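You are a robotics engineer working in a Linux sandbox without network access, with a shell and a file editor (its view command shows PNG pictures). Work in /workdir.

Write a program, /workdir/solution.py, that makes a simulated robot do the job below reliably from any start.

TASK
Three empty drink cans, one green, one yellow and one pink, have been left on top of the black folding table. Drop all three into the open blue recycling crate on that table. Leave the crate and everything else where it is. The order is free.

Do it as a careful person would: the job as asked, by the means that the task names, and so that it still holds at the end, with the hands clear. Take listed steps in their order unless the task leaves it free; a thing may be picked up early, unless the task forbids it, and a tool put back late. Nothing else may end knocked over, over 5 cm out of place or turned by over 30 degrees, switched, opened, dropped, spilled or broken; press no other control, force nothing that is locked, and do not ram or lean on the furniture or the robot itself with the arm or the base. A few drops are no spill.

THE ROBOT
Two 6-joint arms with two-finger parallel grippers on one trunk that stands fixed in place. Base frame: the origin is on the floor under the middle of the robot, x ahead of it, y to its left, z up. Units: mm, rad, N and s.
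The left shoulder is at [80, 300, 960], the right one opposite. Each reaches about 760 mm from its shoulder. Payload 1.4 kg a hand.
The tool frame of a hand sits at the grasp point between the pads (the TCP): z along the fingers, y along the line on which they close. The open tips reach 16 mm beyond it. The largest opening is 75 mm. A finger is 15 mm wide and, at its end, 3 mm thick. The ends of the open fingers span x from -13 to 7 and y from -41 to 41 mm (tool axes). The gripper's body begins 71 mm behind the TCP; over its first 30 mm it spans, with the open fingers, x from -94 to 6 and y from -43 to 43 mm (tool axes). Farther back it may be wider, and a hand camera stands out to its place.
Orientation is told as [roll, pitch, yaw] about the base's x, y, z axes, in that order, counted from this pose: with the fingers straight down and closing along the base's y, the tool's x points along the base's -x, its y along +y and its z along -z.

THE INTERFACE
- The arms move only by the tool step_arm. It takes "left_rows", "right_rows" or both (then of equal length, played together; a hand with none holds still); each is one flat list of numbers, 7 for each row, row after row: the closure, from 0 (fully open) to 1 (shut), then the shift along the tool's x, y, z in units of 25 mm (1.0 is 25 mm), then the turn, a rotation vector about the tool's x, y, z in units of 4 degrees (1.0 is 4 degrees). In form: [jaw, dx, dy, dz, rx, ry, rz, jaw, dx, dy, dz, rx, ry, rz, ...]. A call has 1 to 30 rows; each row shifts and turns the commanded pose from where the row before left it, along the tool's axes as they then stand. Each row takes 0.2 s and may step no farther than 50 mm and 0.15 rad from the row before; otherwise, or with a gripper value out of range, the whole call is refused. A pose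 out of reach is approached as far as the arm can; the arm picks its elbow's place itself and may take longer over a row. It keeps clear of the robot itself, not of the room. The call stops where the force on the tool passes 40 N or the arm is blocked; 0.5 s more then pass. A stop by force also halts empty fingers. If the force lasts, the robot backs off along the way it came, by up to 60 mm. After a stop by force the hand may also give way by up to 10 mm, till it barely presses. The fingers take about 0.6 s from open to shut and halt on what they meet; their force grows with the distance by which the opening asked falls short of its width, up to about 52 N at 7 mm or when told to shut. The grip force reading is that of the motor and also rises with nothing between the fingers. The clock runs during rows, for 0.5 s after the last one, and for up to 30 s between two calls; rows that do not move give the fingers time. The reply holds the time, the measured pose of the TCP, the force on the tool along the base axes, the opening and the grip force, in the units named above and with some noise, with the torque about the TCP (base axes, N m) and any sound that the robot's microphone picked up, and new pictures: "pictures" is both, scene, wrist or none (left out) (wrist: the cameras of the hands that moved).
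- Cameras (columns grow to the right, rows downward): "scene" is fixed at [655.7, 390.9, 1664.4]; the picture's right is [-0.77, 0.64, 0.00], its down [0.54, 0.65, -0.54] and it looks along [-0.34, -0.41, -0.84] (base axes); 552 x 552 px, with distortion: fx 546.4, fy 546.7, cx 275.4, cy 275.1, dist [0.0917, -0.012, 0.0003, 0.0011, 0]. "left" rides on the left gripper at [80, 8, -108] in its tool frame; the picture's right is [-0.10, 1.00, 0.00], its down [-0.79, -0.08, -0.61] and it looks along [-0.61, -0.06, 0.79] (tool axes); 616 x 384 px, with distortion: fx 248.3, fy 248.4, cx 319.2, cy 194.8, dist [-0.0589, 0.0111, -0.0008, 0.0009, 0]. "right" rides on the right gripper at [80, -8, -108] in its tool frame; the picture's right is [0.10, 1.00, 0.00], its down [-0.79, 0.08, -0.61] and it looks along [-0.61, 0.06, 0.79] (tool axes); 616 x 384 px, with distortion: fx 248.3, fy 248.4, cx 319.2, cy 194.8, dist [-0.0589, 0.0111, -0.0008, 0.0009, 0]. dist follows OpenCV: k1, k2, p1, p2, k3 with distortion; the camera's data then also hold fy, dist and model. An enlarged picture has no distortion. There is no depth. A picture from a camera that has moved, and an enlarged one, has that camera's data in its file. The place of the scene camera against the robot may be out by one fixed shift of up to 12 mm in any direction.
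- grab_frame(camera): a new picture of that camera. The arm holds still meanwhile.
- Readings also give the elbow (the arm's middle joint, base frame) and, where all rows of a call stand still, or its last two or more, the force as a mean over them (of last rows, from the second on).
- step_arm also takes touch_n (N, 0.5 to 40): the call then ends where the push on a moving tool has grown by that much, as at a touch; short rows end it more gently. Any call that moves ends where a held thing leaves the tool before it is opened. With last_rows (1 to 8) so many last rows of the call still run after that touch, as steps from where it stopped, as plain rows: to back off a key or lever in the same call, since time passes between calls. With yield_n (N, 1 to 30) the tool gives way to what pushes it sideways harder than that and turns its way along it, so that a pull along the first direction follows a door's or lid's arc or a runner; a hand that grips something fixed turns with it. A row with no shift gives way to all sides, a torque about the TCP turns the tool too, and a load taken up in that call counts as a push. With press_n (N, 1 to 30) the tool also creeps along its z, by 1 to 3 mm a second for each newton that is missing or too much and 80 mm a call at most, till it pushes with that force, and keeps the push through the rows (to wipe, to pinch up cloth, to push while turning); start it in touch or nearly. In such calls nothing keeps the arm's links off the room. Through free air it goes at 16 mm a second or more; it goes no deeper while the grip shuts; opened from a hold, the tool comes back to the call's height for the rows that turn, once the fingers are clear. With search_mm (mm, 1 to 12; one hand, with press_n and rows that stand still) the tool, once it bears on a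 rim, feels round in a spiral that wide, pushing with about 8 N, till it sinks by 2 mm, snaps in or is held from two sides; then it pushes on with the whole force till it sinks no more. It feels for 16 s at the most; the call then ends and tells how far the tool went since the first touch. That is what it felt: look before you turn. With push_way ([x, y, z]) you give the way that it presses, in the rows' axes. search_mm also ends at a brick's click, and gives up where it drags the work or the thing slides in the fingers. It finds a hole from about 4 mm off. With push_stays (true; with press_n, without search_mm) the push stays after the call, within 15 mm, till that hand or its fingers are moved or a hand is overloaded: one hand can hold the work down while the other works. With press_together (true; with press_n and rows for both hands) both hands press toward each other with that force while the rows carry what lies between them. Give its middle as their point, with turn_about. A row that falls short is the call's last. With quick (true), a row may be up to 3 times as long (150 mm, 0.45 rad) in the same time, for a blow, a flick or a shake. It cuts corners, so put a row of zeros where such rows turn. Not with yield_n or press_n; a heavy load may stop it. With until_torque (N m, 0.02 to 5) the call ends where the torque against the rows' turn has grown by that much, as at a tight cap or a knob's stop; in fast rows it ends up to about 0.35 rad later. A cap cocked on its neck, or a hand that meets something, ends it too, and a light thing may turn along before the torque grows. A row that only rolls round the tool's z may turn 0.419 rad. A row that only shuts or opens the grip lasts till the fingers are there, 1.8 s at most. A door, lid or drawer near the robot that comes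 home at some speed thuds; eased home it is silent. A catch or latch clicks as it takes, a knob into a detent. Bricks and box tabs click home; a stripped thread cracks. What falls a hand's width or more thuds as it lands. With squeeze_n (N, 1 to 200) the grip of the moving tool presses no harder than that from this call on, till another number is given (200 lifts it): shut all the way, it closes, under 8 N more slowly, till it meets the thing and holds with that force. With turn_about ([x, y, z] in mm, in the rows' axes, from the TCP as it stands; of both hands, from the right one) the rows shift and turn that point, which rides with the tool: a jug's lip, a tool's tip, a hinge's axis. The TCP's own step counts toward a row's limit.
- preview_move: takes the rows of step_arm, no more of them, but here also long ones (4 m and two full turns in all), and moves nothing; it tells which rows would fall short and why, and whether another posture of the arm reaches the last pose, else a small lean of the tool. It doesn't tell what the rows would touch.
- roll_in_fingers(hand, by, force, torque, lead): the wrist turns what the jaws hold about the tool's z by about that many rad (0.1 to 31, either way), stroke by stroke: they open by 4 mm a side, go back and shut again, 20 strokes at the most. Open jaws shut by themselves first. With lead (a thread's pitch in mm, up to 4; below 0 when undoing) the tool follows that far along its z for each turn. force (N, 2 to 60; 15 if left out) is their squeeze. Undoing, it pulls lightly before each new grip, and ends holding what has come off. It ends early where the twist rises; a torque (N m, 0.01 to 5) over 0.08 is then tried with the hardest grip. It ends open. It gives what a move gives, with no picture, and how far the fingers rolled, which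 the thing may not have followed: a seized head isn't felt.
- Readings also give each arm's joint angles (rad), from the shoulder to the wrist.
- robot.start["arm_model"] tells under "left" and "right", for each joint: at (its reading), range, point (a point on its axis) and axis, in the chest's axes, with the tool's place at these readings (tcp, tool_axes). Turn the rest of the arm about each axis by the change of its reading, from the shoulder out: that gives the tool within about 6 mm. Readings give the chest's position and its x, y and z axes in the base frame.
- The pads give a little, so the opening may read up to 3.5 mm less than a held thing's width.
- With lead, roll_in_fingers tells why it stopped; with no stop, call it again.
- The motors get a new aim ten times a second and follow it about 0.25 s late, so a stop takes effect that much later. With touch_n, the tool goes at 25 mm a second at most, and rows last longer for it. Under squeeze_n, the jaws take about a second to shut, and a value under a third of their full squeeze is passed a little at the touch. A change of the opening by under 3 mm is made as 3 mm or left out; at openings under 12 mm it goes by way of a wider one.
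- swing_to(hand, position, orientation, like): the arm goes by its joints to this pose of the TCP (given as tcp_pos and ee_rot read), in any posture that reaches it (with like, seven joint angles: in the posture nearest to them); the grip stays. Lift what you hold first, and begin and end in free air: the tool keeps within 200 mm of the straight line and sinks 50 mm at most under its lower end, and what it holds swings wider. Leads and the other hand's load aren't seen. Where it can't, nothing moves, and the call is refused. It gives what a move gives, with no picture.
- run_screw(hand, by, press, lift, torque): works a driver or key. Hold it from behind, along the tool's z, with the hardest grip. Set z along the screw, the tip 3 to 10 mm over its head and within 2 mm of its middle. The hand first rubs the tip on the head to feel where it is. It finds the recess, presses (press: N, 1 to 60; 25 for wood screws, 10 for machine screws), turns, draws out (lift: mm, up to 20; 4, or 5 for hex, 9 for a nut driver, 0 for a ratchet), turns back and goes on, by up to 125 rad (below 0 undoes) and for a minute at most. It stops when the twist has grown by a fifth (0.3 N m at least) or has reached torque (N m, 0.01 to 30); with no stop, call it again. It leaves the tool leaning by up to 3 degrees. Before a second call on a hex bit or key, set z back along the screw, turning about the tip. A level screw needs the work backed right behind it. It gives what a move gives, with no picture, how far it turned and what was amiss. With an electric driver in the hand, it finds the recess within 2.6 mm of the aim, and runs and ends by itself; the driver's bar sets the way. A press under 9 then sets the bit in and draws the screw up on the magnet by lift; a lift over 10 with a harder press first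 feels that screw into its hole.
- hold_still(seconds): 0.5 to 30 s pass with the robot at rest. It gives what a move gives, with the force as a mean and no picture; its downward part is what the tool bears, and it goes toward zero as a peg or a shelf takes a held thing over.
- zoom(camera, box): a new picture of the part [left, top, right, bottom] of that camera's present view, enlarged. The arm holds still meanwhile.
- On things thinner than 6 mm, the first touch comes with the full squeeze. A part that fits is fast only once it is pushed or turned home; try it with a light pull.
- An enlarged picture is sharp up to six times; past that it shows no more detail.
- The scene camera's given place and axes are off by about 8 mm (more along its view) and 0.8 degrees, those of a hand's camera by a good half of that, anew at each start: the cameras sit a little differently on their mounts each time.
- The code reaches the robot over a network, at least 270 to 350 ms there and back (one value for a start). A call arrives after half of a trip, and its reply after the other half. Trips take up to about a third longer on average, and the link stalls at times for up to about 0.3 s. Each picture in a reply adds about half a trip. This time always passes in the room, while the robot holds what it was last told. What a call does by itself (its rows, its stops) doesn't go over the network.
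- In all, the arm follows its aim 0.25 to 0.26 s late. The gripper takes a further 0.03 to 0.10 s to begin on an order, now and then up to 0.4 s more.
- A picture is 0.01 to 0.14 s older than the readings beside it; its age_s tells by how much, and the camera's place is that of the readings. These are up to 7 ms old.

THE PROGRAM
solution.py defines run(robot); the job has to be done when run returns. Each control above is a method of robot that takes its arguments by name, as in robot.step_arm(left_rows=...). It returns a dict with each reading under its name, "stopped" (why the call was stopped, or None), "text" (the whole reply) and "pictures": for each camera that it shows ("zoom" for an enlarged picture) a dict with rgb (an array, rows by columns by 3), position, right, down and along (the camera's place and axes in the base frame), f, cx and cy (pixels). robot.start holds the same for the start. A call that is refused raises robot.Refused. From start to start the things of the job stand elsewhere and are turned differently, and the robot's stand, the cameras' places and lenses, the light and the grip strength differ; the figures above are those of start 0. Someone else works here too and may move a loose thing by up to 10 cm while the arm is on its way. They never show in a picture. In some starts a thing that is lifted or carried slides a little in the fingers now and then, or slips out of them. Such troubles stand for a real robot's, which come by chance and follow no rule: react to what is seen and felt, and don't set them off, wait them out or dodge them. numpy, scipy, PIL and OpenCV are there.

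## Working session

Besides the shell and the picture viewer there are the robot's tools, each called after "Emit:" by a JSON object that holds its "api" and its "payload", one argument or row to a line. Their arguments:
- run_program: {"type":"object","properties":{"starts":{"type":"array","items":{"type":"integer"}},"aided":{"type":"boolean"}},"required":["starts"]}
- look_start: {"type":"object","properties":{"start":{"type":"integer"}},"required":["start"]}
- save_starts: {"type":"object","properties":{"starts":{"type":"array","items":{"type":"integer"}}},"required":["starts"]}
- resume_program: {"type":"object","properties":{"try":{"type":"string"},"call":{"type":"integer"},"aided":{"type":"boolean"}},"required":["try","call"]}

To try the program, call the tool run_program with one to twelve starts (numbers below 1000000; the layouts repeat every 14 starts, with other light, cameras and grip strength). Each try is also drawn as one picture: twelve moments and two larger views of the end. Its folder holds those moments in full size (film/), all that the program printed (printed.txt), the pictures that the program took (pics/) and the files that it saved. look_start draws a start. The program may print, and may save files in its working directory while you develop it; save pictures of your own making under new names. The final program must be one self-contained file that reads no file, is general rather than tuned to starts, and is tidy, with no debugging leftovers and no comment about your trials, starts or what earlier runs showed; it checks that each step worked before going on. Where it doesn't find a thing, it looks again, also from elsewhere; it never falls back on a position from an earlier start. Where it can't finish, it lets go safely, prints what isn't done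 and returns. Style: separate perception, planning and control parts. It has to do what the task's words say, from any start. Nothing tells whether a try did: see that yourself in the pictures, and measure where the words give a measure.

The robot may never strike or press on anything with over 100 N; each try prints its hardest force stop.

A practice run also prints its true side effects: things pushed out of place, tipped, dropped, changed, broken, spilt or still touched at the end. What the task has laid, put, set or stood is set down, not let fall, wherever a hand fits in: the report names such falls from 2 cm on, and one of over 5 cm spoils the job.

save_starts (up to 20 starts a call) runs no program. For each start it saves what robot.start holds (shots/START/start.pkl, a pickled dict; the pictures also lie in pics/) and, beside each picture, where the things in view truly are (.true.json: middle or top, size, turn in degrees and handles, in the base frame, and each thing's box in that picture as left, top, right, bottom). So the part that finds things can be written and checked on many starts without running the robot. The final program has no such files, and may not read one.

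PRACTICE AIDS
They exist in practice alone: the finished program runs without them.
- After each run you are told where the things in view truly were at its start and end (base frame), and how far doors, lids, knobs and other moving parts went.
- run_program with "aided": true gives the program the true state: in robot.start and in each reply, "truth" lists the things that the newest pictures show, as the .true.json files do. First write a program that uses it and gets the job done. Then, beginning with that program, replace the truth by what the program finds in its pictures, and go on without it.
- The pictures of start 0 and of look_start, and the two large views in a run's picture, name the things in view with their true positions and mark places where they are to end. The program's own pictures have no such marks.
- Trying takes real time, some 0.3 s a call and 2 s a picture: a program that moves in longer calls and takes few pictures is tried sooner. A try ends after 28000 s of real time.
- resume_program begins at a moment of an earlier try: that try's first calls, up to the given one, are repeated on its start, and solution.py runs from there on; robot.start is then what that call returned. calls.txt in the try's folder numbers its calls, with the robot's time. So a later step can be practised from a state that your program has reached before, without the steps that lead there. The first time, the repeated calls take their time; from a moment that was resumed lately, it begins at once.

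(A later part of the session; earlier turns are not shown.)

Emit:
{"api": "run_program", "payload": {
  "starts": [112,113,1204,3377,5810,20931,48226,77015,130442,264519,501873,918260]
}}

```text
start 112: the program ran to its end; ended at 155 s after 97 calls; force stops 0; side effects: none; picture: runs/015_start112/film.png
truly, at the start (base frame, mm): empty can middle [454.0, -212.0, 805.0], turned -13.0 degrees; recycling crate top [511.0, 35.0, 744.0], turned -71.0 degrees; empty can middle [500.0, -311.0, 805.0], turned 115.0 degrees; empty can middle [472.0, 281.0, 801.0], turned -153.0 degrees; tray middle [499.0, -320.0, 750.0], turned -90.0 degrees; bunch of bananas middle [570.0, 480.0, 773.0], turned -90.0 degrees; recycling crate middle [511.0, 35.0, 790.0], turned -71.0 degrees
truly, at the end (base frame, mm): empty can middle [471.0, -43.0, 805.0], turned 38.0 degrees; empty can middle [433.0, 73.0, 805.0], turned -174.0 degrees; empty can middle [543.0, 106.0, 805.0], turned -155.0 degrees; tray middle [499.0, -320.0, 750.0], turned -90.0 degrees
truly, parts that move: kitchen trash can lid turns from 0 (shut) to 94 (open) degrees: -0 at the start, -0 to -0 on the way, -0 at the end
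All three cans are in the crate.

start 113: the program ran to its end; ended at 154 s after 94 calls; force stops 0; side effects: none; picture: runs/015_start113/film.png
truly, at the start (base frame, mm): empty can middle [382.0, -311.0, 805.0], turned 4.0 degrees; recycling crate top [483.0, 44.0, 744.0], turned 169.0 degrees; empty can middle [409.0, -199.0, 805.0], turned -79.0 degrees; empty can middle [362.0, 249.0, 801.0], turned -120.0 degrees; tray middle [385.0, -320.0, 750.0], turned -90.0 degrees; bunch of bananas middle [470.0, 480.0, 773.0], turned -90.0 degrees; recycling crate middle [483.0, 44.0, 790.0], turned 169.0 degrees; jar middle [625.0, -300.0, 800.0], turned -90.0 degrees
truly, at the end (base frame, mm): empty can middle [425.0, 9.0, 805.0], turned 44.0 degrees; recycling crate top [483.0, 44.0, 744.0], turned 169.0 degrees; empty can middle [536.0, -21.0, 805.0], turned -78.0 degrees; empty can middle [433.0, 101.0, 805.0], turned -104.0 degrees; tray middle [385.0, -320.0, 750.0], turned -90.0 degrees; bunch of bananas middle [470.0, 480.0, 773.0], turned -90.0 degrees; recycling crate middle [483.0, 44.0, 790.0], turned 169.0 degrees
truly, parts that move: kitchen trash can lid turns from 0 (shut) to 94 (open) degrees: -0 at the start, -0 to -0 on the way, -0 at the end
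All three cans are in the crate.

start 1204: the program ran to its end; ended at 146 s after 90 calls; force stops 0; side effects: none; picture: runs/015_start1204/film.png
truly, at the start (base frame, mm): empty can middle [454.0, -212.0, 805.0], turned -13.0 degrees; recycling crate top [511.0, 35.0, 744.0], turned -71.0 degrees; empty can middle [500.0, -311.0, 805.0], turned 115.0 degrees; empty can middle [472.0, 281.0, 801.0], turned -153.0 degrees; bunch of bananas middle [570.0, 480.0, 773.0], turned -90.0 degrees; tray middle [499.0, -320.0, 750.0], turned -90.0 degrees; recycling crate middle [511.0, 35.0, 790.0], turned -71.0 degrees
truly, at the end (base frame, mm): empty can middle [477.0, -30.0, 805.0], turned 11.0 degrees; recycling crate top [511.0, 35.0, 744.0], turned -71.0 degrees; empty can middle [438.0, 73.0, 805.0], turned 94.0 degrees; empty can middle [550.0, 106.0, 805.0], turned -162.0 degrees; tray middle [499.0, -320.0, 750.0], turned -90.0 degrees
truly, parts that move: kitchen trash can lid turns from 0 (shut) to 94 (open) degrees: -0 at the start, -0 to -0 on the way, -0 at the end
All three cans are in the crate.

start 3377: the program ran to its end; ended at 153 s after 95 calls; force stops 0; side effects: none; picture: runs/015_start3377/film.png
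truly, at the start (base frame, mm): empty can middle [399.0, -209.0, 805.0], turned -82.0 degrees; recycling crate top [480.0, 71.0, 744.0], turned 84.0 degrees; empty can middle [564.0, -190.0, 805.0], turned 35.0 degrees; empty can middle [460.0, 281.0, 801.0], turned 148.0 degrees; recycling crate middle [480.0, 71.0, 790.0], turned 84.0 degrees; tray middle [480.0, -270.0, 750.0], turned -90.0 degrees
truly, at the end (base frame, mm): empty can middle [408.0, 10.0, 805.0], turned -57.0 degrees; recycling crate top [480.0, 71.0, 744.0], turned 84.0 degrees; empty can middle [521.0, 8.0, 805.0], turned 57.0 degrees; empty can middle [420.0, 134.0, 805.0], turned 109.0 degrees; tray middle [480.0, -270.0, 750.0], turned -90.0 degrees; recycling crate middle [480.0, 71.0, 790.0], turned 84.0 degrees
truly, parts that move: kitchen trash can lid turns from 0 (shut) to 94 (open) degrees: -0 at the start, -0 to -0 on the way, -0 at the end
All three cans are in the crate.

start 5810: the program ran to its end; ended at 146 s after 92 calls; force stops 0; side effects: none; picture: runs/015_start5810/film.png
truly, at the start (base frame, mm): empty can middle [454.0, -212.0, 805.0], turned -13.0 degrees; recycling crate top [511.0, 35.0, 744.0], turned -71.0 degrees; empty can middle [500.0, -311.0, 805.0], turned 115.0 degrees; empty can middle [472.0, 281.0, 801.0], turned -153.0 degrees; recycling crate middle [511.0, 35.0, 790.0], turned -71.0 degrees; tray middle [499.0, -320.0, 750.0], turned -90.0 degrees; bunch of bananas middle [570.0, 480.0, 773.0], turned -90.0 degrees
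truly, at the end (base frame, mm): empty can middle [480.0, -35.0, 805.0], turned 48.0 degrees; recycling crate top [511.0, 35.0, 744.0], turned -71.0 degrees; empty can middle [592.0, 9.0, 805.0], turned 166.0 degrees; empty can middle [441.0, 65.0, 805.0], turned 178.0 degrees; tray middle [499.0, -320.0, 750.0], turned -90.0 degrees
truly, parts that move: kitchen trash can lid turns from 0 (shut) to 94 (open) degrees: -0 at the start, -0 to -0 on the way, -0 at the end
All three cans are in the crate.

start 20931: the program ran to its end; ended at 172 s after 103 calls; force stops 0; side effects: none; picture: runs/015_start20931/film.png
truly, at the start (base frame, mm): empty can middle [382.0, -311.0, 805.0], turned 4.0 degrees; recycling crate top [483.0, 44.0, 744.0], turned 169.0 degrees; empty can middle [409.0, -199.0, 805.0], turned -79.0 degrees; empty can middle [362.0, 249.0, 801.0], turned -120.0 degrees; tray middle [385.0, -320.0, 750.0], turned -90.0 degrees; bunch of bananas middle [470.0, 480.0, 773.0], turned -90.0 degrees; recycling crate middle [483.0, 44.0, 790.0], turned 169.0 degrees; jar middle [625.0, -300.0, 800.0], turned -90.0 degrees
truly, at the end (base frame, mm): empty can middle [409.0, 1.0, 805.0], turned 51.0 degrees; recycling crate top [483.0, 44.0, 744.0], turned 169.0 degrees; empty can middle [534.0, -24.0, 805.0], turned -60.0 degrees; empty can middle [443.0, 103.0, 805.0], turned -142.0 degrees; tray middle [385.0, -320.0, 750.0], turned -90.0 degrees; bunch of bananas middle [470.0, 480.0, 773.0], turned -90.0 degrees; recycling crate middle [483.0, 44.0, 790.0], turned 169.0 degrees
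truly, parts that move: kitchen trash can lid turns from 0 (shut) to 94 (open) degrees: -0 at the start, -0 to -0 on the way, -0 at the end
Setback: the yellow can is not where it was.
All three cans are in the crate.

start 48226: the program ran to its end; ended at 158 s after 98 calls; force stops 0; side effects: none; picture: runs/015_start48226/film.png
truly, at the start (base frame, mm): empty can middle [458.0, -229.0, 805.0], turned -52.0 degrees; recycling crate top [560.0, 27.0, 744.0], turned -177.0 degrees; empty can middle [586.0, -226.0, 805.0], turned 67.0 degrees; empty can middle [520.0, 224.0, 801.0], turned 16.0 degrees; bunch of bananas middle [570.0, 430.0, 773.0], turned -90.0 degrees; tray middle [530.0, -335.0, 750.0], turned -90.0 degrees
truly, at the end (base frame, mm): empty can middle [487.0, -42.0, 805.0], turned 1.0 degrees; recycling crate top [559.0, 27.0, 744.0], turned -177.0 degrees; empty can middle [593.0, -24.0, 805.0], turned 124.0 degrees; empty can middle [490.0, 85.0, 805.0], turned -35.0 degrees; tray middle [530.0, -335.0, 750.0], turned -90.0 degrees
truly, parts that move: kitchen trash can lid turns from 0 (shut) to 94 (open) degrees: -0 at the start, -0 to -0 on the way, -0 at the end
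All three cans are in the crate.

start 77015: the program ran to its end; ended at 151 s after 95 calls; force stops 0; side effects: none; picture: runs/015_start77015/film.png
truly, at the start (base frame, mm): empty can middle [382.0, -311.0, 805.0], turned 4.0 degrees; recycling crate top [483.0, 44.0, 744.0], turned 169.0 degrees; empty can middle [409.0, -199.0, 805.0], turned -79.0 degrees; empty can middle [362.0, 249.0, 801.0], turned -120.0 degrees; tray middle [385.0, -320.0, 750.0], turned -90.0 degrees; bunch of bananas middle [470.0, 480.0, 773.0], turned -90.0 degrees; recycling crate middle [483.0, 44.0, 790.0], turned 169.0 degrees; jar middle [625.0, -300.0, 800.0], turned -90.0 degrees
truly, at the end (base frame, mm): empty can middle [416.0, 0.0, 805.0], turned 55.0 degrees; recycling crate top [483.0, 44.0, 744.0], turned 169.0 degrees; empty can middle [529.0, -17.0, 805.0], turned -53.0 degrees; empty can middle [440.0, 121.0, 805.0], turned -158.0 degrees; tray middle [385.0, -320.0, 750.0], turned -90.0 degrees; bunch of bananas middle [470.0, 480.0, 773.0], turned -90.0 degrees; recycling crate middle [483.0, 44.0, 790.0], turned 169.0 degrees
truly, parts that move: kitchen trash can lid turns from 0 (shut) to 94 (open) degrees: -0 at the start, -0 to -0 on the way, -0 at the end
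All three cans are in the crate.

start 130442: the program ran to its end; ended at 158 s after 95 calls; force stops 0; side effects: none; picture: runs/015_start130442/film.png
truly, at the start (base frame, mm): empty can middle [413.0, -225.0, 805.0], turned 41.0 degrees; recycling crate top [523.0, 77.0, 744.0], turned -178.0 degrees; empty can middle [481.0, -332.0, 805.0], turned -56.0 degrees; empty can middle [337.0, 209.0, 801.0], turned 93.0 degrees; bunch of bananas middle [470.0, 480.0, 773.0], turned -90.0 degrees; recycling crate middle [523.0, 77.0, 790.0], turned -178.0 degrees; tray middle [481.0, -320.0, 750.0], turned -90.0 degrees
truly, at the end (base frame, mm): empty can middle [463.0, 22.0, 805.0], turned 73.0 degrees; empty can middle [586.0, 47.0, 805.0], turned -9.0 degrees; empty can middle [473.0, 137.0, 805.0], turned 95.0 degrees; tray middle [481.0, -320.0, 750.0], turned -90.0 degrees; bunch of bananas middle [470.0, 480.0, 773.0], turned -90.0 degrees; recycling crate middle [523.0, 77.0, 790.0], turned -178.0 degrees
truly, parts that move: kitchen trash can lid turns from 0 (shut) to 94 (open) degrees: -0 at the start, -0 to -0 on the way, -0 at the end
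All three cans are in the crate.

start 264519: the program ran to its end; ended at 150 s after 96 calls; force stops 0; side effects: none; picture: runs/015_start264519/film.png
truly, at the start (base frame, mm): empty can middle [399.0, -209.0, 805.0], turned -82.0 degrees; recycling crate top [480.0, 71.0, 744.0], turned 84.0 degrees; empty can middle [564.0, -190.0, 805.0], turned 35.0 degrees; empty can middle [460.0, 281.0, 801.0], turned 148.0 degrees; bunch of bananas middle [520.0, 480.0, 773.0], turned -90.0 degrees; recycling crate middle [480.0, 71.0, 790.0], turned 84.0 degrees; tray middle [480.0, -270.0, 750.0], turned -90.0 degrees
truly, at the end (base frame, mm): empty can middle [423.0, 29.0, 805.0], turned -60.0 degrees; recycling crate top [480.0, 71.0, 744.0], turned 84.0 degrees; empty can middle [531.0, 10.0, 805.0], turned 61.0 degrees; empty can middle [422.0, 132.0, 805.0], turned 105.0 degrees; tray middle [480.0, -270.0, 750.0], turned -90.0 degrees; recycling crate middle [480.0, 71.0, 790.0], turned 84.0 degrees
truly, parts that move: kitchen trash can lid turns from 0 (shut) to 94 (open) degrees: -0 at the start, -0 to -0 on the way, -0 at the end
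All three cans are in the crate.

start 501873: the program ran to its end; ended at 138 s after 84 calls; force stops 0; side effects: none; picture: runs/015_start501873/film.png
truly, at the start (base frame, mm): empty can middle [382.0, -311.0, 805.0], turned 4.0 degrees; recycling crate top [483.0, 44.0, 744.0], turned 169.0 degrees; empty can middle [409.0, -199.0, 805.0], turned -79.0 degrees; empty can middle [362.0, 249.0, 801.0], turned -120.0 degrees; tray middle [385.0, -320.0, 750.0], turned -90.0 degrees; bunch of bananas middle [470.0, 480.0, 773.0], turned -90.0 degrees; recycling crate middle [483.0, 44.0, 790.0], turned 169.0 degrees; jar middle [625.0, -300.0, 800.0], turned -90.0 degrees
truly, at the end (base frame, mm): empty can middle [419.0, 1.0, 805.0], turned 50.0 degrees; recycling crate top [483.0, 44.0, 744.0], turned 169.0 degrees; empty can middle [530.0, -22.0, 805.0], turned -71.0 degrees; empty can middle [431.0, 110.0, 805.0], turned -164.0 degrees; tray middle [385.0, -320.0, 750.0], turned -90.0 degrees; bunch of bananas middle [470.0, 480.0, 773.0], turned -90.0 degrees; recycling crate middle [483.0, 44.0, 790.0], turned 169.0 degrees
truly, parts that move: kitchen trash can lid turns from 0 (shut) to 94 (open) degrees: -0 at the start, -0 to -0 on the way, -0 at the end
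All three cans are in the crate.

start 918260: the program ran to its end; ended at 146 s after 91 calls; force stops 0; side effects: none; picture: runs/015_start918260/film.png
truly, at the start (base frame, mm): empty can middle [454.0, -212.0, 805.0], turned -13.0 degrees; recycling crate top [511.0, 35.0, 744.0], turned -71.0 degrees; empty can middle [500.0, -311.0, 805.0], turned 115.0 degrees; empty can middle [472.0, 281.0, 801.0], turned -153.0 degrees; tray middle [499.0, -320.0, 750.0], turned -90.0 degrees; bunch of bananas middle [570.0, 480.0, 773.0], turned -90.0 degrees; recycling crate middle [511.0, 35.0, 790.0], turned -71.0 degrees
truly, at the end (base frame, mm): empty can middle [472.0, -37.0, 805.0], turned 32.0 degrees; empty can middle [444.0, 72.0, 805.0], turned 127.0 degrees; empty can middle [541.0, 99.0, 805.0], turned 169.0 degrees; tray middle [499.0, -320.0, 750.0], turned -90.0 degrees
truly, parts that move: kitchen trash can lid turns from 0 (shut) to 94 (open) degrees: -0 at the start, -0 to -0 on the way, -0 at the end
All three cans are in the crate.
```

```bash
cd /workdir && cmp solution.py runs/015_start20931/solution.py && echo same && ls runs/015_start20931/pics | grep png | tr '\n' ' '; echo; cat runs/015_start20931/calls.txt | tr '\n' ';' | cut -c1-2600
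```

```text
same
000_left.png 000_right.png 000_scene.png 003_scene.png 004_left.png 005_right.png 008_left.png 010_left.png 014_left.png 016_left.png 018_left.png 021_left.png 028_left.png 029_scene.png 034_scene.png 039_scene.png 040_left.png 041_right.png 044_right.png 046_right.png 050_right.png 052_right.png 054_right.png 057_right.png 064_right.png 065_scene.png 070_scene.png 075_scene.png 076_left.png 077_right.png 080_right.png 082_right.png 084_right.png 087_right.png 089_right.png 091_scene.png 092_left.png 093_right.png 096_right.png 098_right.png 100_right.png 102_right.png 105_right.png 111_right.png 112_scene.png 117_scene.png 121_scene.png 122_left.png 123_right.png 
1 2.2 s step_arm;2 4.1 s step_arm;3 4.5 s grab_frame;4 5.0 s grab_frame;5 5.8 s grab_frame;6 11.7 s step_arm;7 12.2 s grab_frame;8 13.8 s step_arm;9 14.2 s grab_frame;10 16.0 s step_arm;11 17.3 s step_arm;12 17.8 s grab_frame;13 19.4 s step_arm;14 19.8 s grab_frame;15 22.1 s step_arm;16 22.5 s grab_frame;17 24.6 s step_arm;18 25.0 s grab_frame;19 28.0 s step_arm;20 30.5 s step_arm;21 31.9 s step_arm;22 35.9 s step_arm;23 36.3 s grab_frame;24 37.0 s grab_frame;25 40.7 s step_arm;26 46.0 s step_arm;27 47.6 s step_arm;28 47.9 s grab_frame;29 49.7 s step_arm;30 51.7 s step_arm;31 54.4 s step_arm;32 54.8 s grab_frame;33 55.4 s grab_frame;34 55.9 s grab_frame;35 62.5 s step_arm;36 62.9 s grab_frame;37 64.5 s step_arm;38 64.9 s grab_frame;39 66.7 s step_arm;40 68.1 s step_arm;41 68.4 s grab_frame;42 70.0 s step_arm;43 70.4 s grab_frame;44 72.7 s step_arm;45 73.1 s grab_frame;46 75.3 s step_arm;47 75.8 s grab_frame;48 78.1 s step_arm;49 80.6 s step_arm;50 81.9 s step_arm;51 86.8 s step_arm;52 87.1 s grab_frame;53 87.8 s grab_frame;54 90.7 s step_arm;55 96.0 s step_arm;56 97.3 s step_arm;57 97.7 s grab_frame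;58 99.5 s step_arm;59 101.5 s step_arm;60 104.4 s step_arm;61 104.8 s grab_frame;62 105.4 s grab_frame;63 105.9 s grab_frame;64 111.7 s step_arm;65 112.1 s grab_frame;66 113.6 s step_arm;67 113.9 s grab_frame;68 115.9 s step_arm;69 116.4 s grab_frame;70 118.2 s step_arm;71 118.6 s grab_frame;72 120.2 s step_arm;73 120.7 s grab_frame;74 123.1 s step_arm;75 123.5 s grab_frame;76 124.0 s grab_frame;77 124.6 s grab_frame;78 130.5 s step_arm;79 130.8 s grab_frame;80 132.7 s step_arm;81 133.1 s grab_frame;82 134.6 s step_arm;83 135.0 s grab_frame;84 137.1 s step_arm;85 137.5 s grab_frame;86 139.5 s step_arm;87 139.9 s grab_frame;88 142.7 s step_arm;89 145.3 s step_arm;90 146.6 s step_arm;91 151.5 s step_arm;92 152.0 s grab_frame;93 152.6 s grab_frame;94 155.6 s step_arm;95 161.1 s step_arm;96 162.3 s step_arm;97 162.7 s grab_frame;98 164.4 s step_arm;99 166.5 s step_arm;100 169.6 s step_arm;101 170.0 s grab_frame;102 170.5 s grab_frame;103 171.2 s grab_frame;
```

View /workdir/runs/015_start20931/film.png

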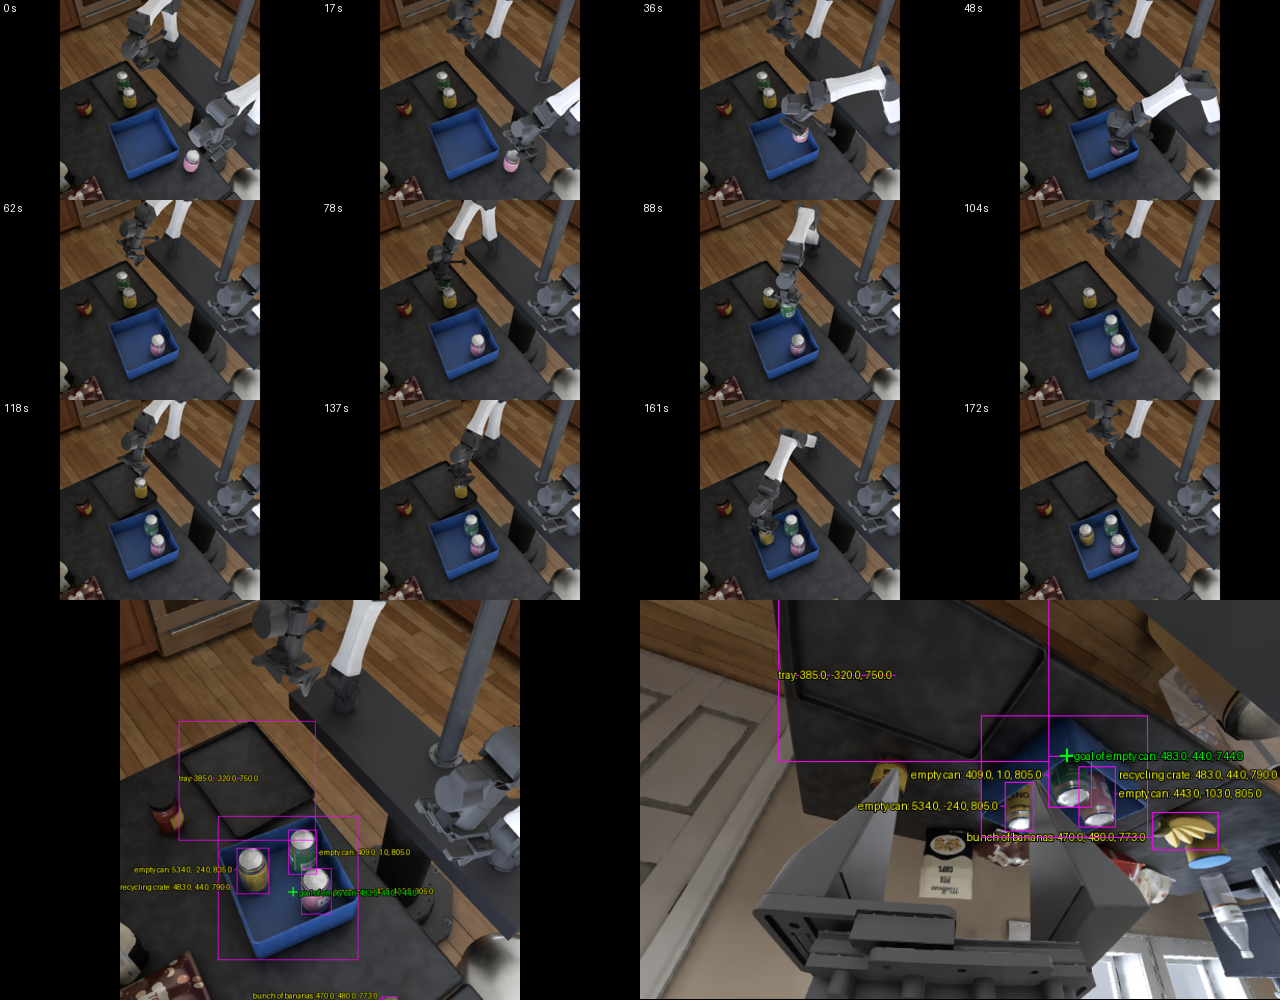

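View /workdir/runs/015_start48226/film.png

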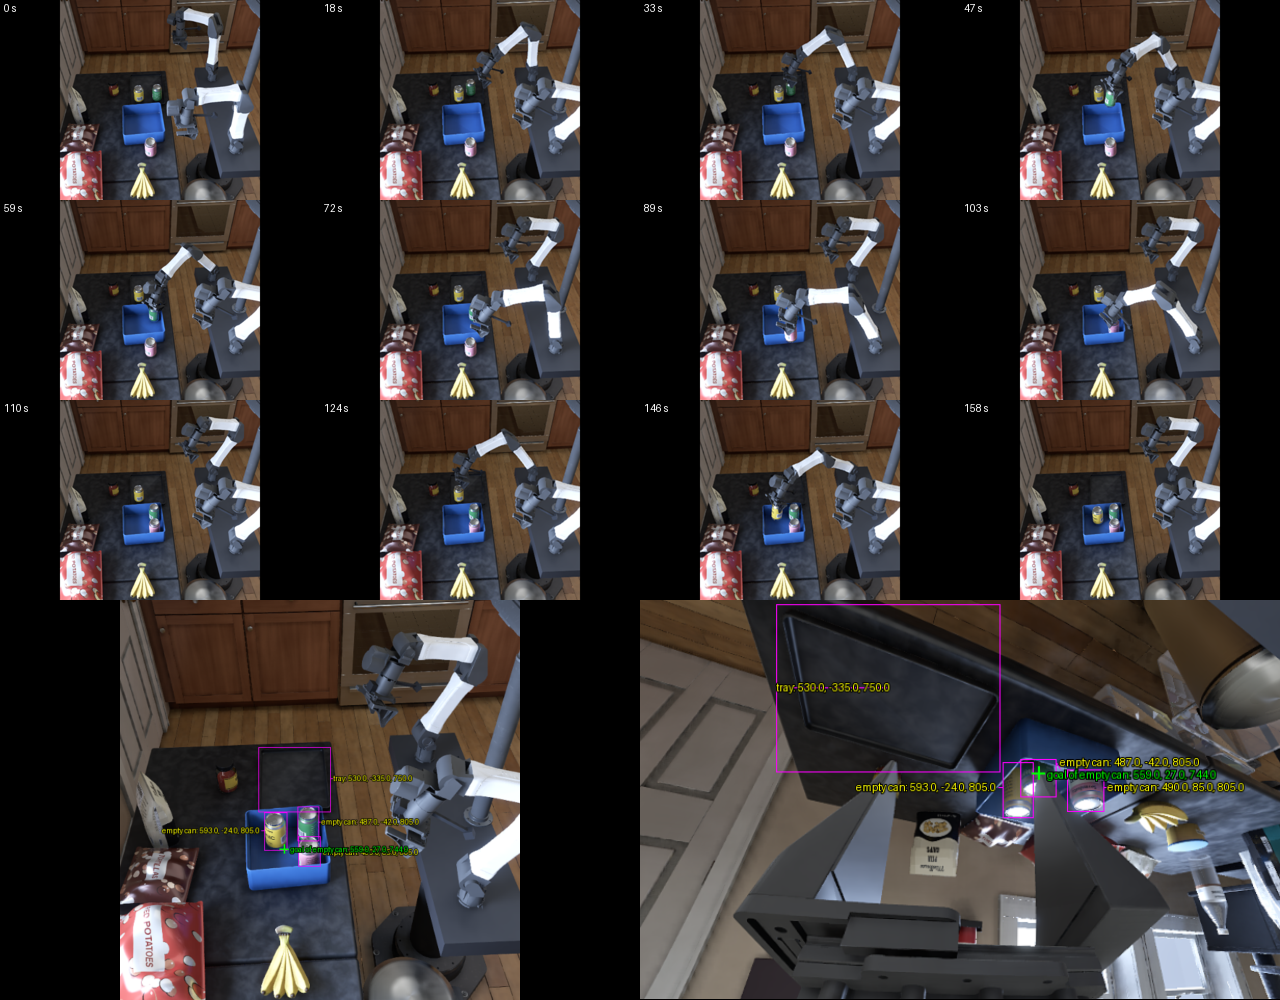

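```bash
cd /workdir && python - <<'EOF'
from PIL import Image, ImageDraw
d='runs/015_start20931/pics/'
names=['077_right','080_right','082_right','084_right','087_right','089_right']
W,H=616,384
sheet=Image.new('RGB',(W*2,H*3))
for i,n in enumerate(names):
    im=Image.open(d+n+'.png').convert('RGB'); ImageDraw.Draw(im).text((5,5),n,fill=(255,0,255))
    sheet.paste(im,((i%2)*W,(i//2)*H))
sheet.save('tmp/o.png')
EOF
cat tmp/debug.py; cat tmp/rp.py | head -60
```

```text
# ---- development only
import pickle, time
np.set_printoptions(precision=1, suppress=True, linewidth=200)
LOG = []
STATE = {"t": 0, "n": 0}
class Spy:
    def __init__(s, robot):
        s.r = robot; s.start = robot.start; s.Refused = robot.Refused
        LOG.append(("start", {}, dict(robot.start)))
    def __getattr__(s, name):
        f = getattr(s.r, name)
        def call(**kw):
            r = f(**kw)
            STATE["t"] = r.get("t", STATE["t"]); STATE["n"] += 1
            if r.get("truth"): STATE["truth"] = r["truth"]
            LOG.append((name, kw, dict(r)))
            bad = [l for l in r["text"].split("\n") if "reach" in l or "itself" in l or "sound" in l or "heard" in l]
            if bad or r.get("stopped"): say("  !!", r.get("stopped"), bad)
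            return r
        return call
TRACE = open("trace.txt", "w")
def say(*a): print(f"[{STATE['n']} {STATE['t']:.1f}]", *a, file=TRACE, flush=True)
_print = print
def print(*a, **k):
    _print(*a, **k)
    if "file" not in k: _print("##", *a, file=TRACE, flush=True)
def deg(m): return np.degrees(rotvec(m))
def wrap(owner, name, after):
    f = owner[name] if isinstance(owner, dict) else getattr(owner, name)
    def g(*a, **k):
        out = f(*a, **k); after(out, *a); return out
    if isinstance(owner, dict): owner[name] = g
    else: setattr(owner, name, g)
G = globals()
def keep(kind, s, *extra):
    LOG.append(("fit", dict(kind=kind, n=STATE["n"], q=s.quality, pose=(s.pose.place, s.pose.axes), cam=(s.view.camera.place, s.view.camera.axes), lean=s.view.lean, extra=extra), {}))
wrap(G, "track_can", lambda s, v, n, l: (keep("track", s, n, (l.place, l.axes)), say("  track", n, f"q {s.quality:.2f}", s.pose.place, "d", s.pose.place - l.place, "axis", s.pose.z * 57.3)))
wrap(G, "loose_can", lambda s, v, n, l: (keep("held", s, n, (l.place, l.axes)), say("  held", n, f"q {s.quality:.2f}", "d", s.pose.place - l.place, "axis", s.pose.z * 57.3, l.z * 57.3)))
wrap(G, "plan_release", lambda p, sc, n, l, h, held: p and say("  release", n, sc.crate.local(lowest(p.hand @ held)), "at", (p.hand @ held).place, f"lean {np.degrees(np.arccos(-p.hand.z[2])):.0f} score {p.score:.1f}"))
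wrap(Job, "align_with_crate", lambda o, j, a, s, q: (keep("crate", s, a.hand), say("  crate", a.hand, f"q {s.quality:.2f}", s.pose.place - j.scene.crate.place, "shift", a.linkage.shift, "skew", deg(a.linkage.skew))))
wrap(Job, "survey", lambda o, j: say("scene: crate", j.scene.crate.place, {n: (c.place.round().tolist(), round(float(c.z[2]), 2), bool(j.scene.in_crate(c))) for n, c in j.scene.cans.items()}))
wrap(Job, "choose", lambda o, j, n: say("CHOOSE", o and (o[0].hand, o[1])))
wrap(Job, "close_in", lambda p, j, a, n: say("  in place", a.pose.local(j.scene.cans[n].place), f"lean {np.degrees(np.arccos(-a.pose.z[2])):.0f}", "shift", a.linkage.shift, "skew", deg(a.linkage.skew)))
wrap(Arm, "grip", lambda o, a: say("  grip", a.opening, LOG[-1][2].get(a.hand + "_gripper_force")))
wrap(Arm, "lower", lambda o, a, g: say("  lowered", a.pose.place - g.place, a.opening, o))
wrap(Job, "crate_stayed", lambda o, j: o or say("  CRATE MOVED", j.scene.crate.place))
_trust = Job.trust
def trust(j, n, s):
    t = _trust(j, n, s)
    if t < 0.95 or not stands(s.pose): say("    seen", n, f"q {s.quality:.2f} trust {t:.2f}", s.pose.place, s.pose.z)
    return t
Job.trust = trust
def run(robot):
    try:
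        Job(Spy(robot)).run()
    finally:
        pickle.dump(LOG, open("log.pkl", "wb"))
from lg import *
import lg, multiprocessing as mp
cv2.setNumThreads(1)
def replay(d):
    out=[];seq=None;job=Job.__new__(Job);lastn=-99
    for n,c,arm,pic,tr,fits in shots(d):
        if not arm: continue
        for f in fits:
            if f['n']!=n or f['kind'] not in ('track','held'): continue
            name=f['extra'][0];arm.look=arm.view
            if f['kind']=='track':
                if seq is None or seq['name']!=name or seq['held'] or n-lastn>8:
                    tool=Pose(*f['cam'])@arm.camera.mount.inverse()
                    arm.linkage.shift,arm.linkage.skew=tool.place-arm.read.place,arm.read.axes.T@tool.axes
                    arm.lean=f['lean'];can=Pose(*f['extra'][1])
                    seq=dict(d=d.split('/')[-1],name=name,rows=[],held=[],skew0=rotvec(arm.linkage.skew));out.append(seq)
                lastn=n
                v=arm.view();s=track_can(v,name,can)
                new,sur=job.watch_can(arm,name,can)
                dist=np.linalg.norm(v.camera.place-s.pose.place)
                seq['rows'].append((n,s.quality,dist,*(s.pose.place-can.place),np.degrees(np.arccos(min(1,abs(s.pose.z[2]))))))
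                if new: can=new
                seq['dskew']=np.degrees(rotvec(arm.linkage.skew)-seq['skew0'])
                held=arm.pose.inverse()@can
            elif seq and not seq['held']:
                s=held_can(arm.view(),name,arm.pose@held);h=arm.pose.inverse()@s.pose
                seq['held'].append((n,s.quality,*(h.place-held.place),np.degrees(np.arccos(min(1,h.z@held.z)))))
    return out
if __name__=='__main__':
    ds=[d for p in sys.argv[1:] for d in runs(p)]
    with mp.Pool(2) as P: S=sum(P.map(replay,ds),[])
    pickle.dump(S,open('rp.pkl','wb'))
    for name in COLOURS:
        R=np.array([r for s in S if s['name']==name for r in s['rows'][2:] if np.linalg.norm(r[3:6])<30])
        H=np.array([r for s in S if s['name']==name for r in s['held']])
        pc=lambda a,q=(50,90,97,100):np.percentile(a,q).round(2).tolist()
        print(name,len(R),'q',pc(R[:,1],(50,10,3,0)),'step',pc(np.linalg.norm(R[:,3:6],axis=1)),'tilt',pc(R[:,6]))
        print('   held',len(H),'q',pc(H[:,1],(50,10,3,0)),'d',pc(np.linalg.norm(H[:,2:5],axis=1)),'ang',pc(H[:,5]))
    for s in S:
        R=np.array(s['rows'][2:]).reshape(-1,7);st=np.linalg.norm(R[:,3:6],axis=1)
        if ((st>5)&(st<30)).any() or (s['held'] and (s['held'][0][5]>5 or np.linalg.norm(s['held'][0][2:5])>6)): print(s['d'],s['name'],[(int(r[0]),round(float(r[1]),2),round(float(x),1)) for r,x in zip(R,st) if 5<x<30][:6],np.array(s['held']),s['dskew'])
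```

View /workdir/tmp/o.png

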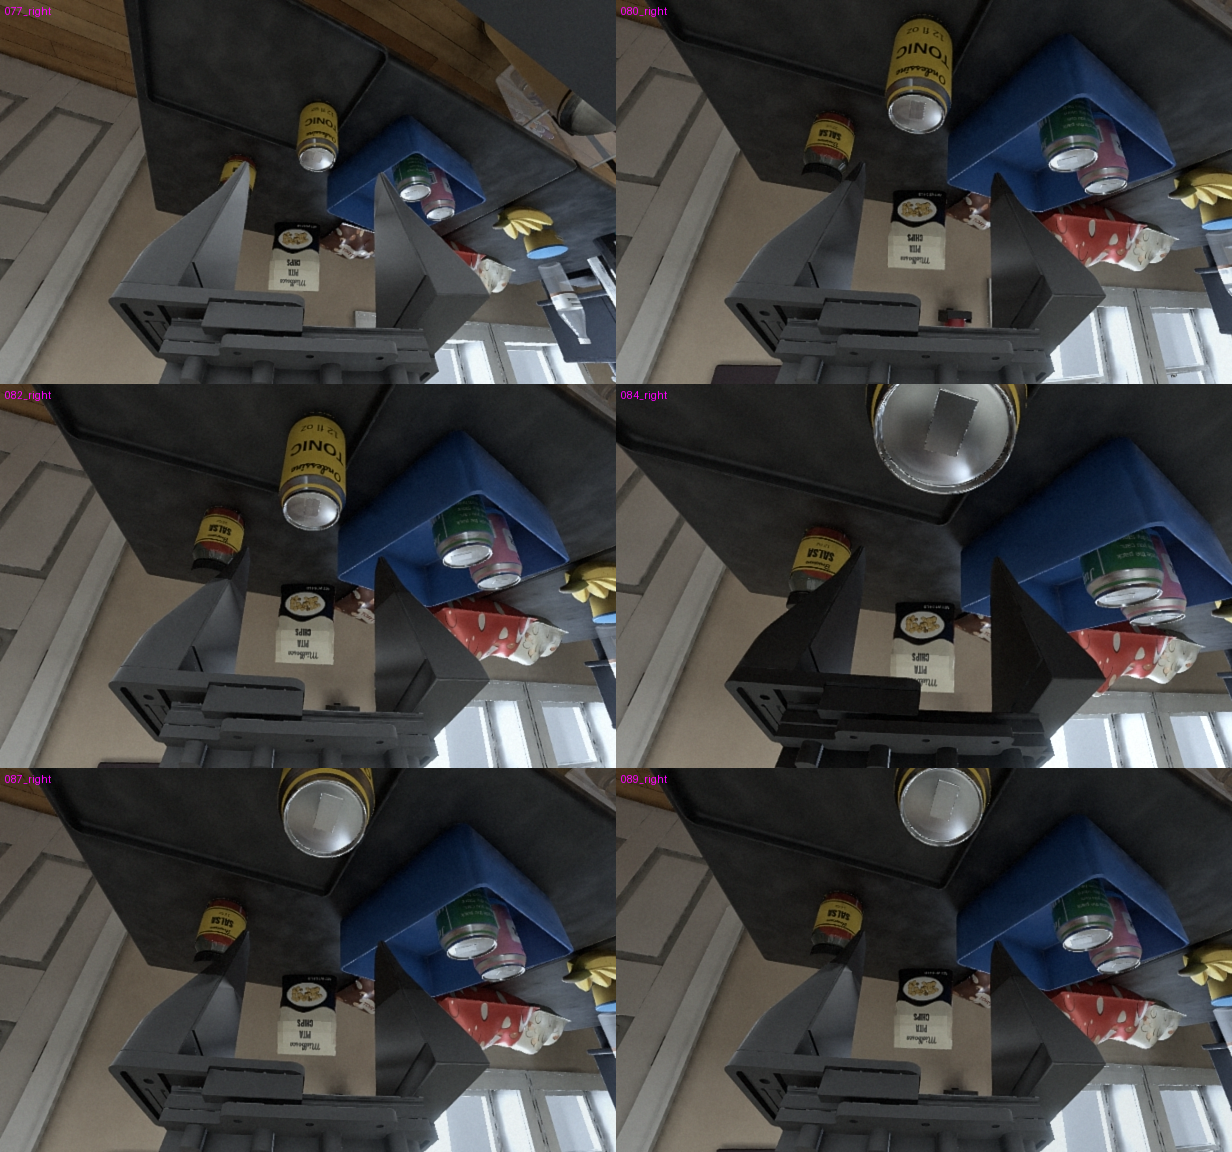

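Emit:
{"api": "run_program", "payload": {
  "starts": [200,201,202,203,204,205,206,207,208,209,210,211]
}}

```text
start 200: the program ran to its end; ended at 136 s after 83 calls; force stops 0; side effects: none; picture: runs/016_start200/film.png
truly, at the start (base frame, mm): empty can middle [413.0, -225.0, 805.0], turned 41.0 degrees; recycling crate top [523.0, 77.0, 744.0], turned -178.0 degrees; empty can middle [481.0, -332.0, 805.0], turned -56.0 degrees; empty can middle [337.0, 209.0, 801.0], turned 93.0 degrees; tray middle [481.0, -320.0, 750.0], turned -90.0 degrees; bunch of bananas middle [470.0, 480.0, 773.0], turned -90.0 degrees; recycling crate middle [523.0, 77.0, 790.0], turned -178.0 degrees
truly, at the end (base frame, mm): empty can middle [474.0, 27.0, 805.0], turned 68.0 degrees; recycling crate top [523.0, 77.0, 744.0], turned -178.0 degrees; empty can middle [585.0, 33.0, 805.0], turned -13.0 degrees; empty can middle [462.0, 134.0, 805.0], turned 71.0 degrees; tray middle [481.0, -320.0, 750.0], turned -90.0 degrees; bunch of bananas middle [470.0, 480.0, 773.0], turned -90.0 degrees; recycling crate middle [523.0, 77.0, 790.0], turned -178.0 degrees
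truly, parts that move: kitchen trash can lid turns from 0 (shut) to 94 (open) degrees: -0 at the start, -0 to -0 on the way, -0 at the end
All three cans are in the crate.

start 201: the program ran to its end; ended at 157 s after 97 calls; force stops 0; side effects: none; picture: runs/016_start201/film.png
truly, at the start (base frame, mm): empty can middle [490.0, -320.0, 805.0], turned 133.0 degrees; recycling crate top [571.0, -41.0, 744.0], turned -82.0 degrees; empty can middle [631.0, -293.0, 805.0], turned 131.0 degrees; empty can middle [437.0, 156.0, 801.0], turned -176.0 degrees; bunch of bananas middle [520.0, 430.0, 773.0], turned -90.0 degrees
truly, at the end (base frame, mm): empty can middle [524.0, -94.0, 805.0], turned 159.0 degrees; empty can middle [650.0, -74.0, 805.0], turned 174.0 degrees; empty can middle [502.0, 16.0, 805.0], turned -142.0 degrees; bunch of bananas middle [520.0, 430.0, 773.0], turned -90.0 degrees
All three cans are in the crate.

start 202: the program ran to its end; ended at 152 s after 88 calls; force stops 0; side effects: none; picture: runs/016_start202/film.png
truly, at the start (base frame, mm): empty can middle [501.0, -269.0, 805.0], turned 54.0 degrees; recycling crate top [478.0, 21.0, 744.0], turned 168.0 degrees; empty can middle [609.0, -247.0, 805.0], turned 38.0 degrees; empty can middle [449.0, 262.0, 801.0], turned 138.0 degrees; recycling crate middle [478.0, 21.0, 790.0], turned 168.0 degrees; tray middle [523.0, -320.0, 750.0], turned -90.0 degrees
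truly, at the end (base frame, mm): empty can middle [412.0, -17.0, 805.0], turned 83.0 degrees; recycling crate top [478.0, 21.0, 744.0], turned 168.0 degrees; empty can middle [510.0, -36.0, 805.0], turned 75.0 degrees; empty can middle [429.0, 95.0, 805.0], turned 81.0 degrees; bunch of bananas middle [470.0, 480.0, 773.0], turned -90.0 degrees; tray middle [523.0, -320.0, 750.0], turned -90.0 degrees; recycling crate middle [478.0, 21.0, 790.0], turned 168.0 degrees
All three cans are in the crate.

start 203: the program ran to its end; ended at 146 s after 87 calls; force stops 0; side effects: none; picture: runs/016_start203/film.png
truly, at the start (base frame, mm): empty can middle [428.0, -271.0, 805.0], turned 93.0 degrees; recycling crate top [507.0, 64.0, 744.0], turned -2.0 degrees; empty can middle [573.0, -187.0, 805.0], turned 34.0 degrees; empty can middle [315.0, 235.0, 801.0], turned 133.0 degrees; bunch of bananas middle [470.0, 480.0, 773.0], turned -90.0 degrees; recycling crate middle [507.0, 64.0, 790.0], turned -2.0 degrees; tray middle [512.0, -320.0, 750.0], turned -90.0 degrees
truly, at the end (base frame, mm): empty can middle [447.0, 7.0, 805.0], turned 125.0 degrees; empty can middle [552.0, 1.0, 805.0], turned 50.0 degrees; empty can middle [451.0, 122.0, 805.0], turned 91.0 degrees; tray middle [512.0, -320.0, 750.0], turned -90.0 degrees; bunch of bananas middle [470.0, 480.0, 773.0], turned -90.0 degrees; recycling crate middle [507.0, 64.0, 790.0], turned -2.0 degrees
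truly, parts that move: kitchen trash can lid turns from 0 (shut) to 94 (open) degrees: -0 at the start, -0 to -0 on the way, -0 at the end
All three cans are in the crate.

start 204: the program ran to its end; ended at 146 s after 86 calls; force stops 0; side effects: none; picture: runs/016_start204/film.png
truly, at the start (base frame, mm): empty can middle [462.0, -371.0, 805.0], turned 81.0 degrees; recycling crate top [571.0, -26.0, 744.0], turned 100.0 degrees; empty can middle [558.0, -276.0, 805.0], turned 171.0 degrees; empty can middle [367.0, 107.0, 801.0], turned -40.0 degrees; bunch of bananas middle [470.0, 430.0, 773.0], turned -90.0 degrees; tray middle [473.0, -370.0, 750.0], turned -90.0 degrees; recycling crate middle [571.0, -26.0, 790.0], turned 100.0 degrees
truly, at the end (base frame, mm): empty can middle [518.0, -87.0, 805.0], turned 131.0 degrees; recycling crate top [571.0, -26.0, 744.0], turned 100.0 degrees; empty can middle [650.0, -51.0, 805.0], turned -169.0 degrees; empty can middle [500.0, 29.0, 805.0], turned -48.0 degrees; bunch of bananas middle [470.0, 430.0, 773.0], turned -90.0 degrees; tray middle [473.0, -370.0, 750.0], turned -90.0 degrees
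All three cans are in the crate.

start 205: the program ran to its end; ended at 1000 s after 579 calls; force stops 0; side effects: none; picture: runs/016_start205/film.png
truly, at the start (base frame, mm): empty can middle [392.0, -226.0, 805.0], turned 17.0 degrees; recycling crate top [444.0, 22.0, 744.0], turned 157.0 degrees; empty can middle [515.0, -267.0, 805.0], turned 94.0 degrees; empty can middle [413.0, 266.0, 801.0], turned -138.0 degrees; recycling crate middle [444.0, 22.0, 790.0], turned 157.0 degrees; bunch of bananas middle [470.0, 480.0, 773.0], turned -90.0 degrees; tray middle [430.0, -357.0, 750.0], turned -90.0 degrees
truly, at the end (base frame, mm): empty can middle [469.0, -49.0, 805.0], turned 51.0 degrees; recycling crate top [444.0, 22.0, 744.0], turned 157.0 degrees; empty can middle [372.0, -3.0, 805.0], turned 110.0 degrees; empty can middle [413.0, 266.0, 801.0], turned -138.0 degrees; tray middle [430.0, -357.0, 750.0], turned -90.0 degrees; bunch of bananas middle [470.0, 480.0, 773.0], turned -90.0 degrees; recycling crate middle [444.0, 22.0, 790.0], turned 157.0 degrees
Setback: the pink can is not where it was.
Setback: the pink can is not where it was.
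Setback: the pink can is not where it was.
Setback: the pink can is not where it was.
Setback: the pink can is not where it was.
Setback: the pink can is not where it was.
Setback: the pink can is not where it was.
Setback: the pink can is not where it was.
Setback: the pink can is not where it was.
Setback: the pink can is not where it was.
Setback: the pink can is not where it was.
Setback: the pink can is not where it was.
Not done: the pink can could not be brought to the crate.

start 206: the program ran to its end; ended at 154 s after 99 calls; force stops 0; side effects: none; picture: runs/016_start206/film.png
truly, at the start (base frame, mm): empty can middle [458.0, -229.0, 805.0], turned -52.0 degrees; recycling crate top [560.0, 27.0, 744.0], turned -177.0 degrees; empty can middle [586.0, -226.0, 805.0], turned 67.0 degrees; empty can middle [520.0, 224.0, 801.0], turned 16.0 degrees; bunch of bananas middle [570.0, 430.0, 773.0], turned -90.0 degrees; tray middle [530.0, -335.0, 750.0], turned -90.0 degrees
truly, at the end (base frame, mm): empty can middle [504.0, -24.0, 805.0], turned -8.0 degrees; recycling crate top [560.0, 27.0, 744.0], turned -177.0 degrees; empty can middle [633.0, -10.0, 805.0], turned 123.0 degrees; empty can middle [500.0, 81.0, 805.0], turned -24.0 degrees; tray middle [530.0, -335.0, 750.0], turned -90.0 degrees
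All three cans are in the crate.

start 207: the program ran to its end; ended at 151 s after 92 calls; force stops 0; side effects: none; picture: runs/016_start207/film.png
truly, at the start (base frame, mm): empty can middle [435.0, -291.0, 805.0], turned -144.0 degrees; recycling crate top [509.0, -51.0, 744.0], turned 88.0 degrees; empty can middle [547.0, -303.0, 805.0], turned 113.0 degrees; empty can middle [523.0, 197.0, 801.0], turned -1.0 degrees; bunch of bananas middle [520.0, 430.0, 773.0], turned -90.0 degrees; tray middle [480.0, -421.0, 750.0], turned -90.0 degrees; recycling crate middle [509.0, -51.0, 790.0], turned 88.0 degrees
truly, at the end (base frame, mm): empty can middle [448.0, -98.0, 805.0], turned -116.0 degrees; recycling crate top [509.0, -51.0, 744.0], turned 88.0 degrees; empty can middle [569.0, -112.0, 805.0], turned 157.0 degrees; empty can middle [451.0, 11.0, 805.0], turned -26.0 degrees; tray middle [480.0, -421.0, 750.0], turned -90.0 degrees; bunch of bananas middle [520.0, 430.0, 773.0], turned -90.0 degrees; recycling crate middle [509.0, -51.0, 790.0], turned 88.0 degrees
All three cans are in the crate.

start 208: the program ran to its end; ended at 160 s after 97 calls; force stops 0; side effects: none; picture: runs/016_start208/film.png
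truly, at the start (base frame, mm): empty can middle [439.0, -383.0, 805.0], turned -112.0 degrees; recycling crate top [416.0, -6.0, 744.0], turned 173.0 degrees; empty can middle [473.0, -260.0, 805.0], turned 156.0 degrees; empty can middle [448.0, 185.0, 801.0], turned -83.0 degrees; tray middle [430.0, -367.0, 750.0], turned -90.0 degrees; bunch of bananas middle [470.0, 480.0, 773.0], turned -90.0 degrees; recycling crate middle [416.0, -6.0, 790.0], turned 173.0 degrees; jar middle [670.0, -347.0, 800.0], turned -90.0 degrees
truly, at the end (base frame, mm): empty can middle [346.0, -58.0, 805.0], turned -58.0 degrees; recycling crate top [416.0, -6.0, 744.0], turned 173.0 degrees; empty can middle [467.0, -66.0, 805.0], turned -176.0 degrees; empty can middle [370.0, 47.0, 805.0], turned -114.0 degrees; tray middle [430.0, -367.0, 750.0], turned -90.0 degrees; bunch of bananas middle [470.0, 480.0, 773.0], turned -90.0 degrees; recycling crate middle [416.0, -6.0, 790.0], turned 173.0 degrees
truly, parts that move: kitchen trash can lid turns from 0 (shut) to 94 (open) degrees: -0 at the start, -0 to -0 on the way, -0 at the end
All three cans are in the crate.

start 209: the program ran to its end; ended at 151 s after 92 calls; force stops 0; side effects: none; picture: runs/016_start209/film.png
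truly, at the start (base frame, mm): empty can middle [452.0, -275.0, 805.0], turned 70.0 degrees; recycling crate top [533.0, 19.0, 744.0], turned -164.0 degrees; empty can middle [558.0, -273.0, 805.0], turned 140.0 degrees; empty can middle [535.0, 252.0, 801.0], turned 161.0 degrees; bunch of bananas middle [570.0, 430.0, 773.0], turned -90.0 degrees; tray middle [530.0, -331.0, 750.0], turned -90.0 degrees; recycling crate middle [533.0, 19.0, 790.0], turned -164.0 degrees
truly, at the end (base frame, mm): empty can middle [491.0, -41.0, 805.0], turned 127.0 degrees; recycling crate top [533.0, 19.0, 744.0], turned -164.0 degrees; empty can middle [595.0, 61.0, 776.0], turned 177.0 degrees; empty can middle [454.0, 64.0, 805.0], turned 125.0 degrees; tray middle [530.0, -331.0, 750.0], turned -90.0 degrees
truly, parts that move: kitchen trash can lid turns from 0 (shut) to 94 (open) degrees: -0 at the start, -0 to -0 on the way, -0 at the end
All three cans are in the crate.

start 210: the program ran to its end; ended at 155 s after 92 calls; force stops 0; side effects: none; picture: runs/016_start210/film.png
truly, at the start (base frame, mm): empty can middle [454.0, -212.0, 805.0], turned -13.0 degrees; recycling crate top [511.0, 35.0, 744.0], turned -71.0 degrees; empty can middle [500.0, -311.0, 805.0], turned 115.0 degrees; empty can middle [472.0, 281.0, 801.0], turned -153.0 degrees; recycling crate middle [511.0, 35.0, 790.0], turned -71.0 degrees; tray middle [499.0, -320.0, 750.0], turned -90.0 degrees
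truly, at the end (base frame, mm): empty can middle [477.0, -43.0, 805.0], turned 54.0 degrees; recycling crate top [511.0, 35.0, 744.0], turned -71.0 degrees; empty can middle [434.0, 60.0, 805.0], turned 155.0 degrees; empty can middle [535.0, 102.0, 805.0], turned 171.0 degrees; tray middle [499.0, -320.0, 750.0], turned -90.0 degrees
truly, parts that move: kitchen trash can lid turns from 0 (shut) to 94 (open) degrees: -0 at the start, -0 to -0 on the way, -0 at the end
All three cans are in the crate.

start 211: the program ran to its end; ended at 144 s after 88 calls; force stops 0; side effects: none; picture: runs/016_start211/film.png
truly, at the start (base frame, mm): empty can middle [382.0, -311.0, 805.0], turned 4.0 degrees; recycling crate top [483.0, 44.0, 744.0], turned 169.0 degrees; empty can middle [409.0, -199.0, 805.0], turned -79.0 degrees; empty can middle [362.0, 249.0, 801.0], turned -120.0 degrees; tray middle [385.0, -320.0, 750.0], turned -90.0 degrees; bunch of bananas middle [470.0, 480.0, 773.0], turned -90.0 degrees; recycling crate middle [483.0, 44.0, 790.0], turned 169.0 degrees; jar middle [625.0, -300.0, 800.0], turned -90.0 degrees
truly, at the end (base frame, mm): empty can middle [400.0, -5.0, 805.0], turned 51.0 degrees; empty can middle [533.0, -22.0, 805.0], turned -51.0 degrees; empty can middle [435.0, 110.0, 805.0], turned -138.0 degrees; tray middle [385.0, -320.0, 750.0], turned -90.0 degrees; bunch of bananas middle [470.0, 480.0, 773.0], turned -90.0 degrees; recycling crate middle [483.0, 44.0, 790.0], turned 169.0 degrees
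truly, parts that move: kitchen trash can lid turns from 0 (shut) to 94 (open) degrees: -0 at the start, -0 to -0 on the way, -0 at the end
All three cans are in the crate.
```

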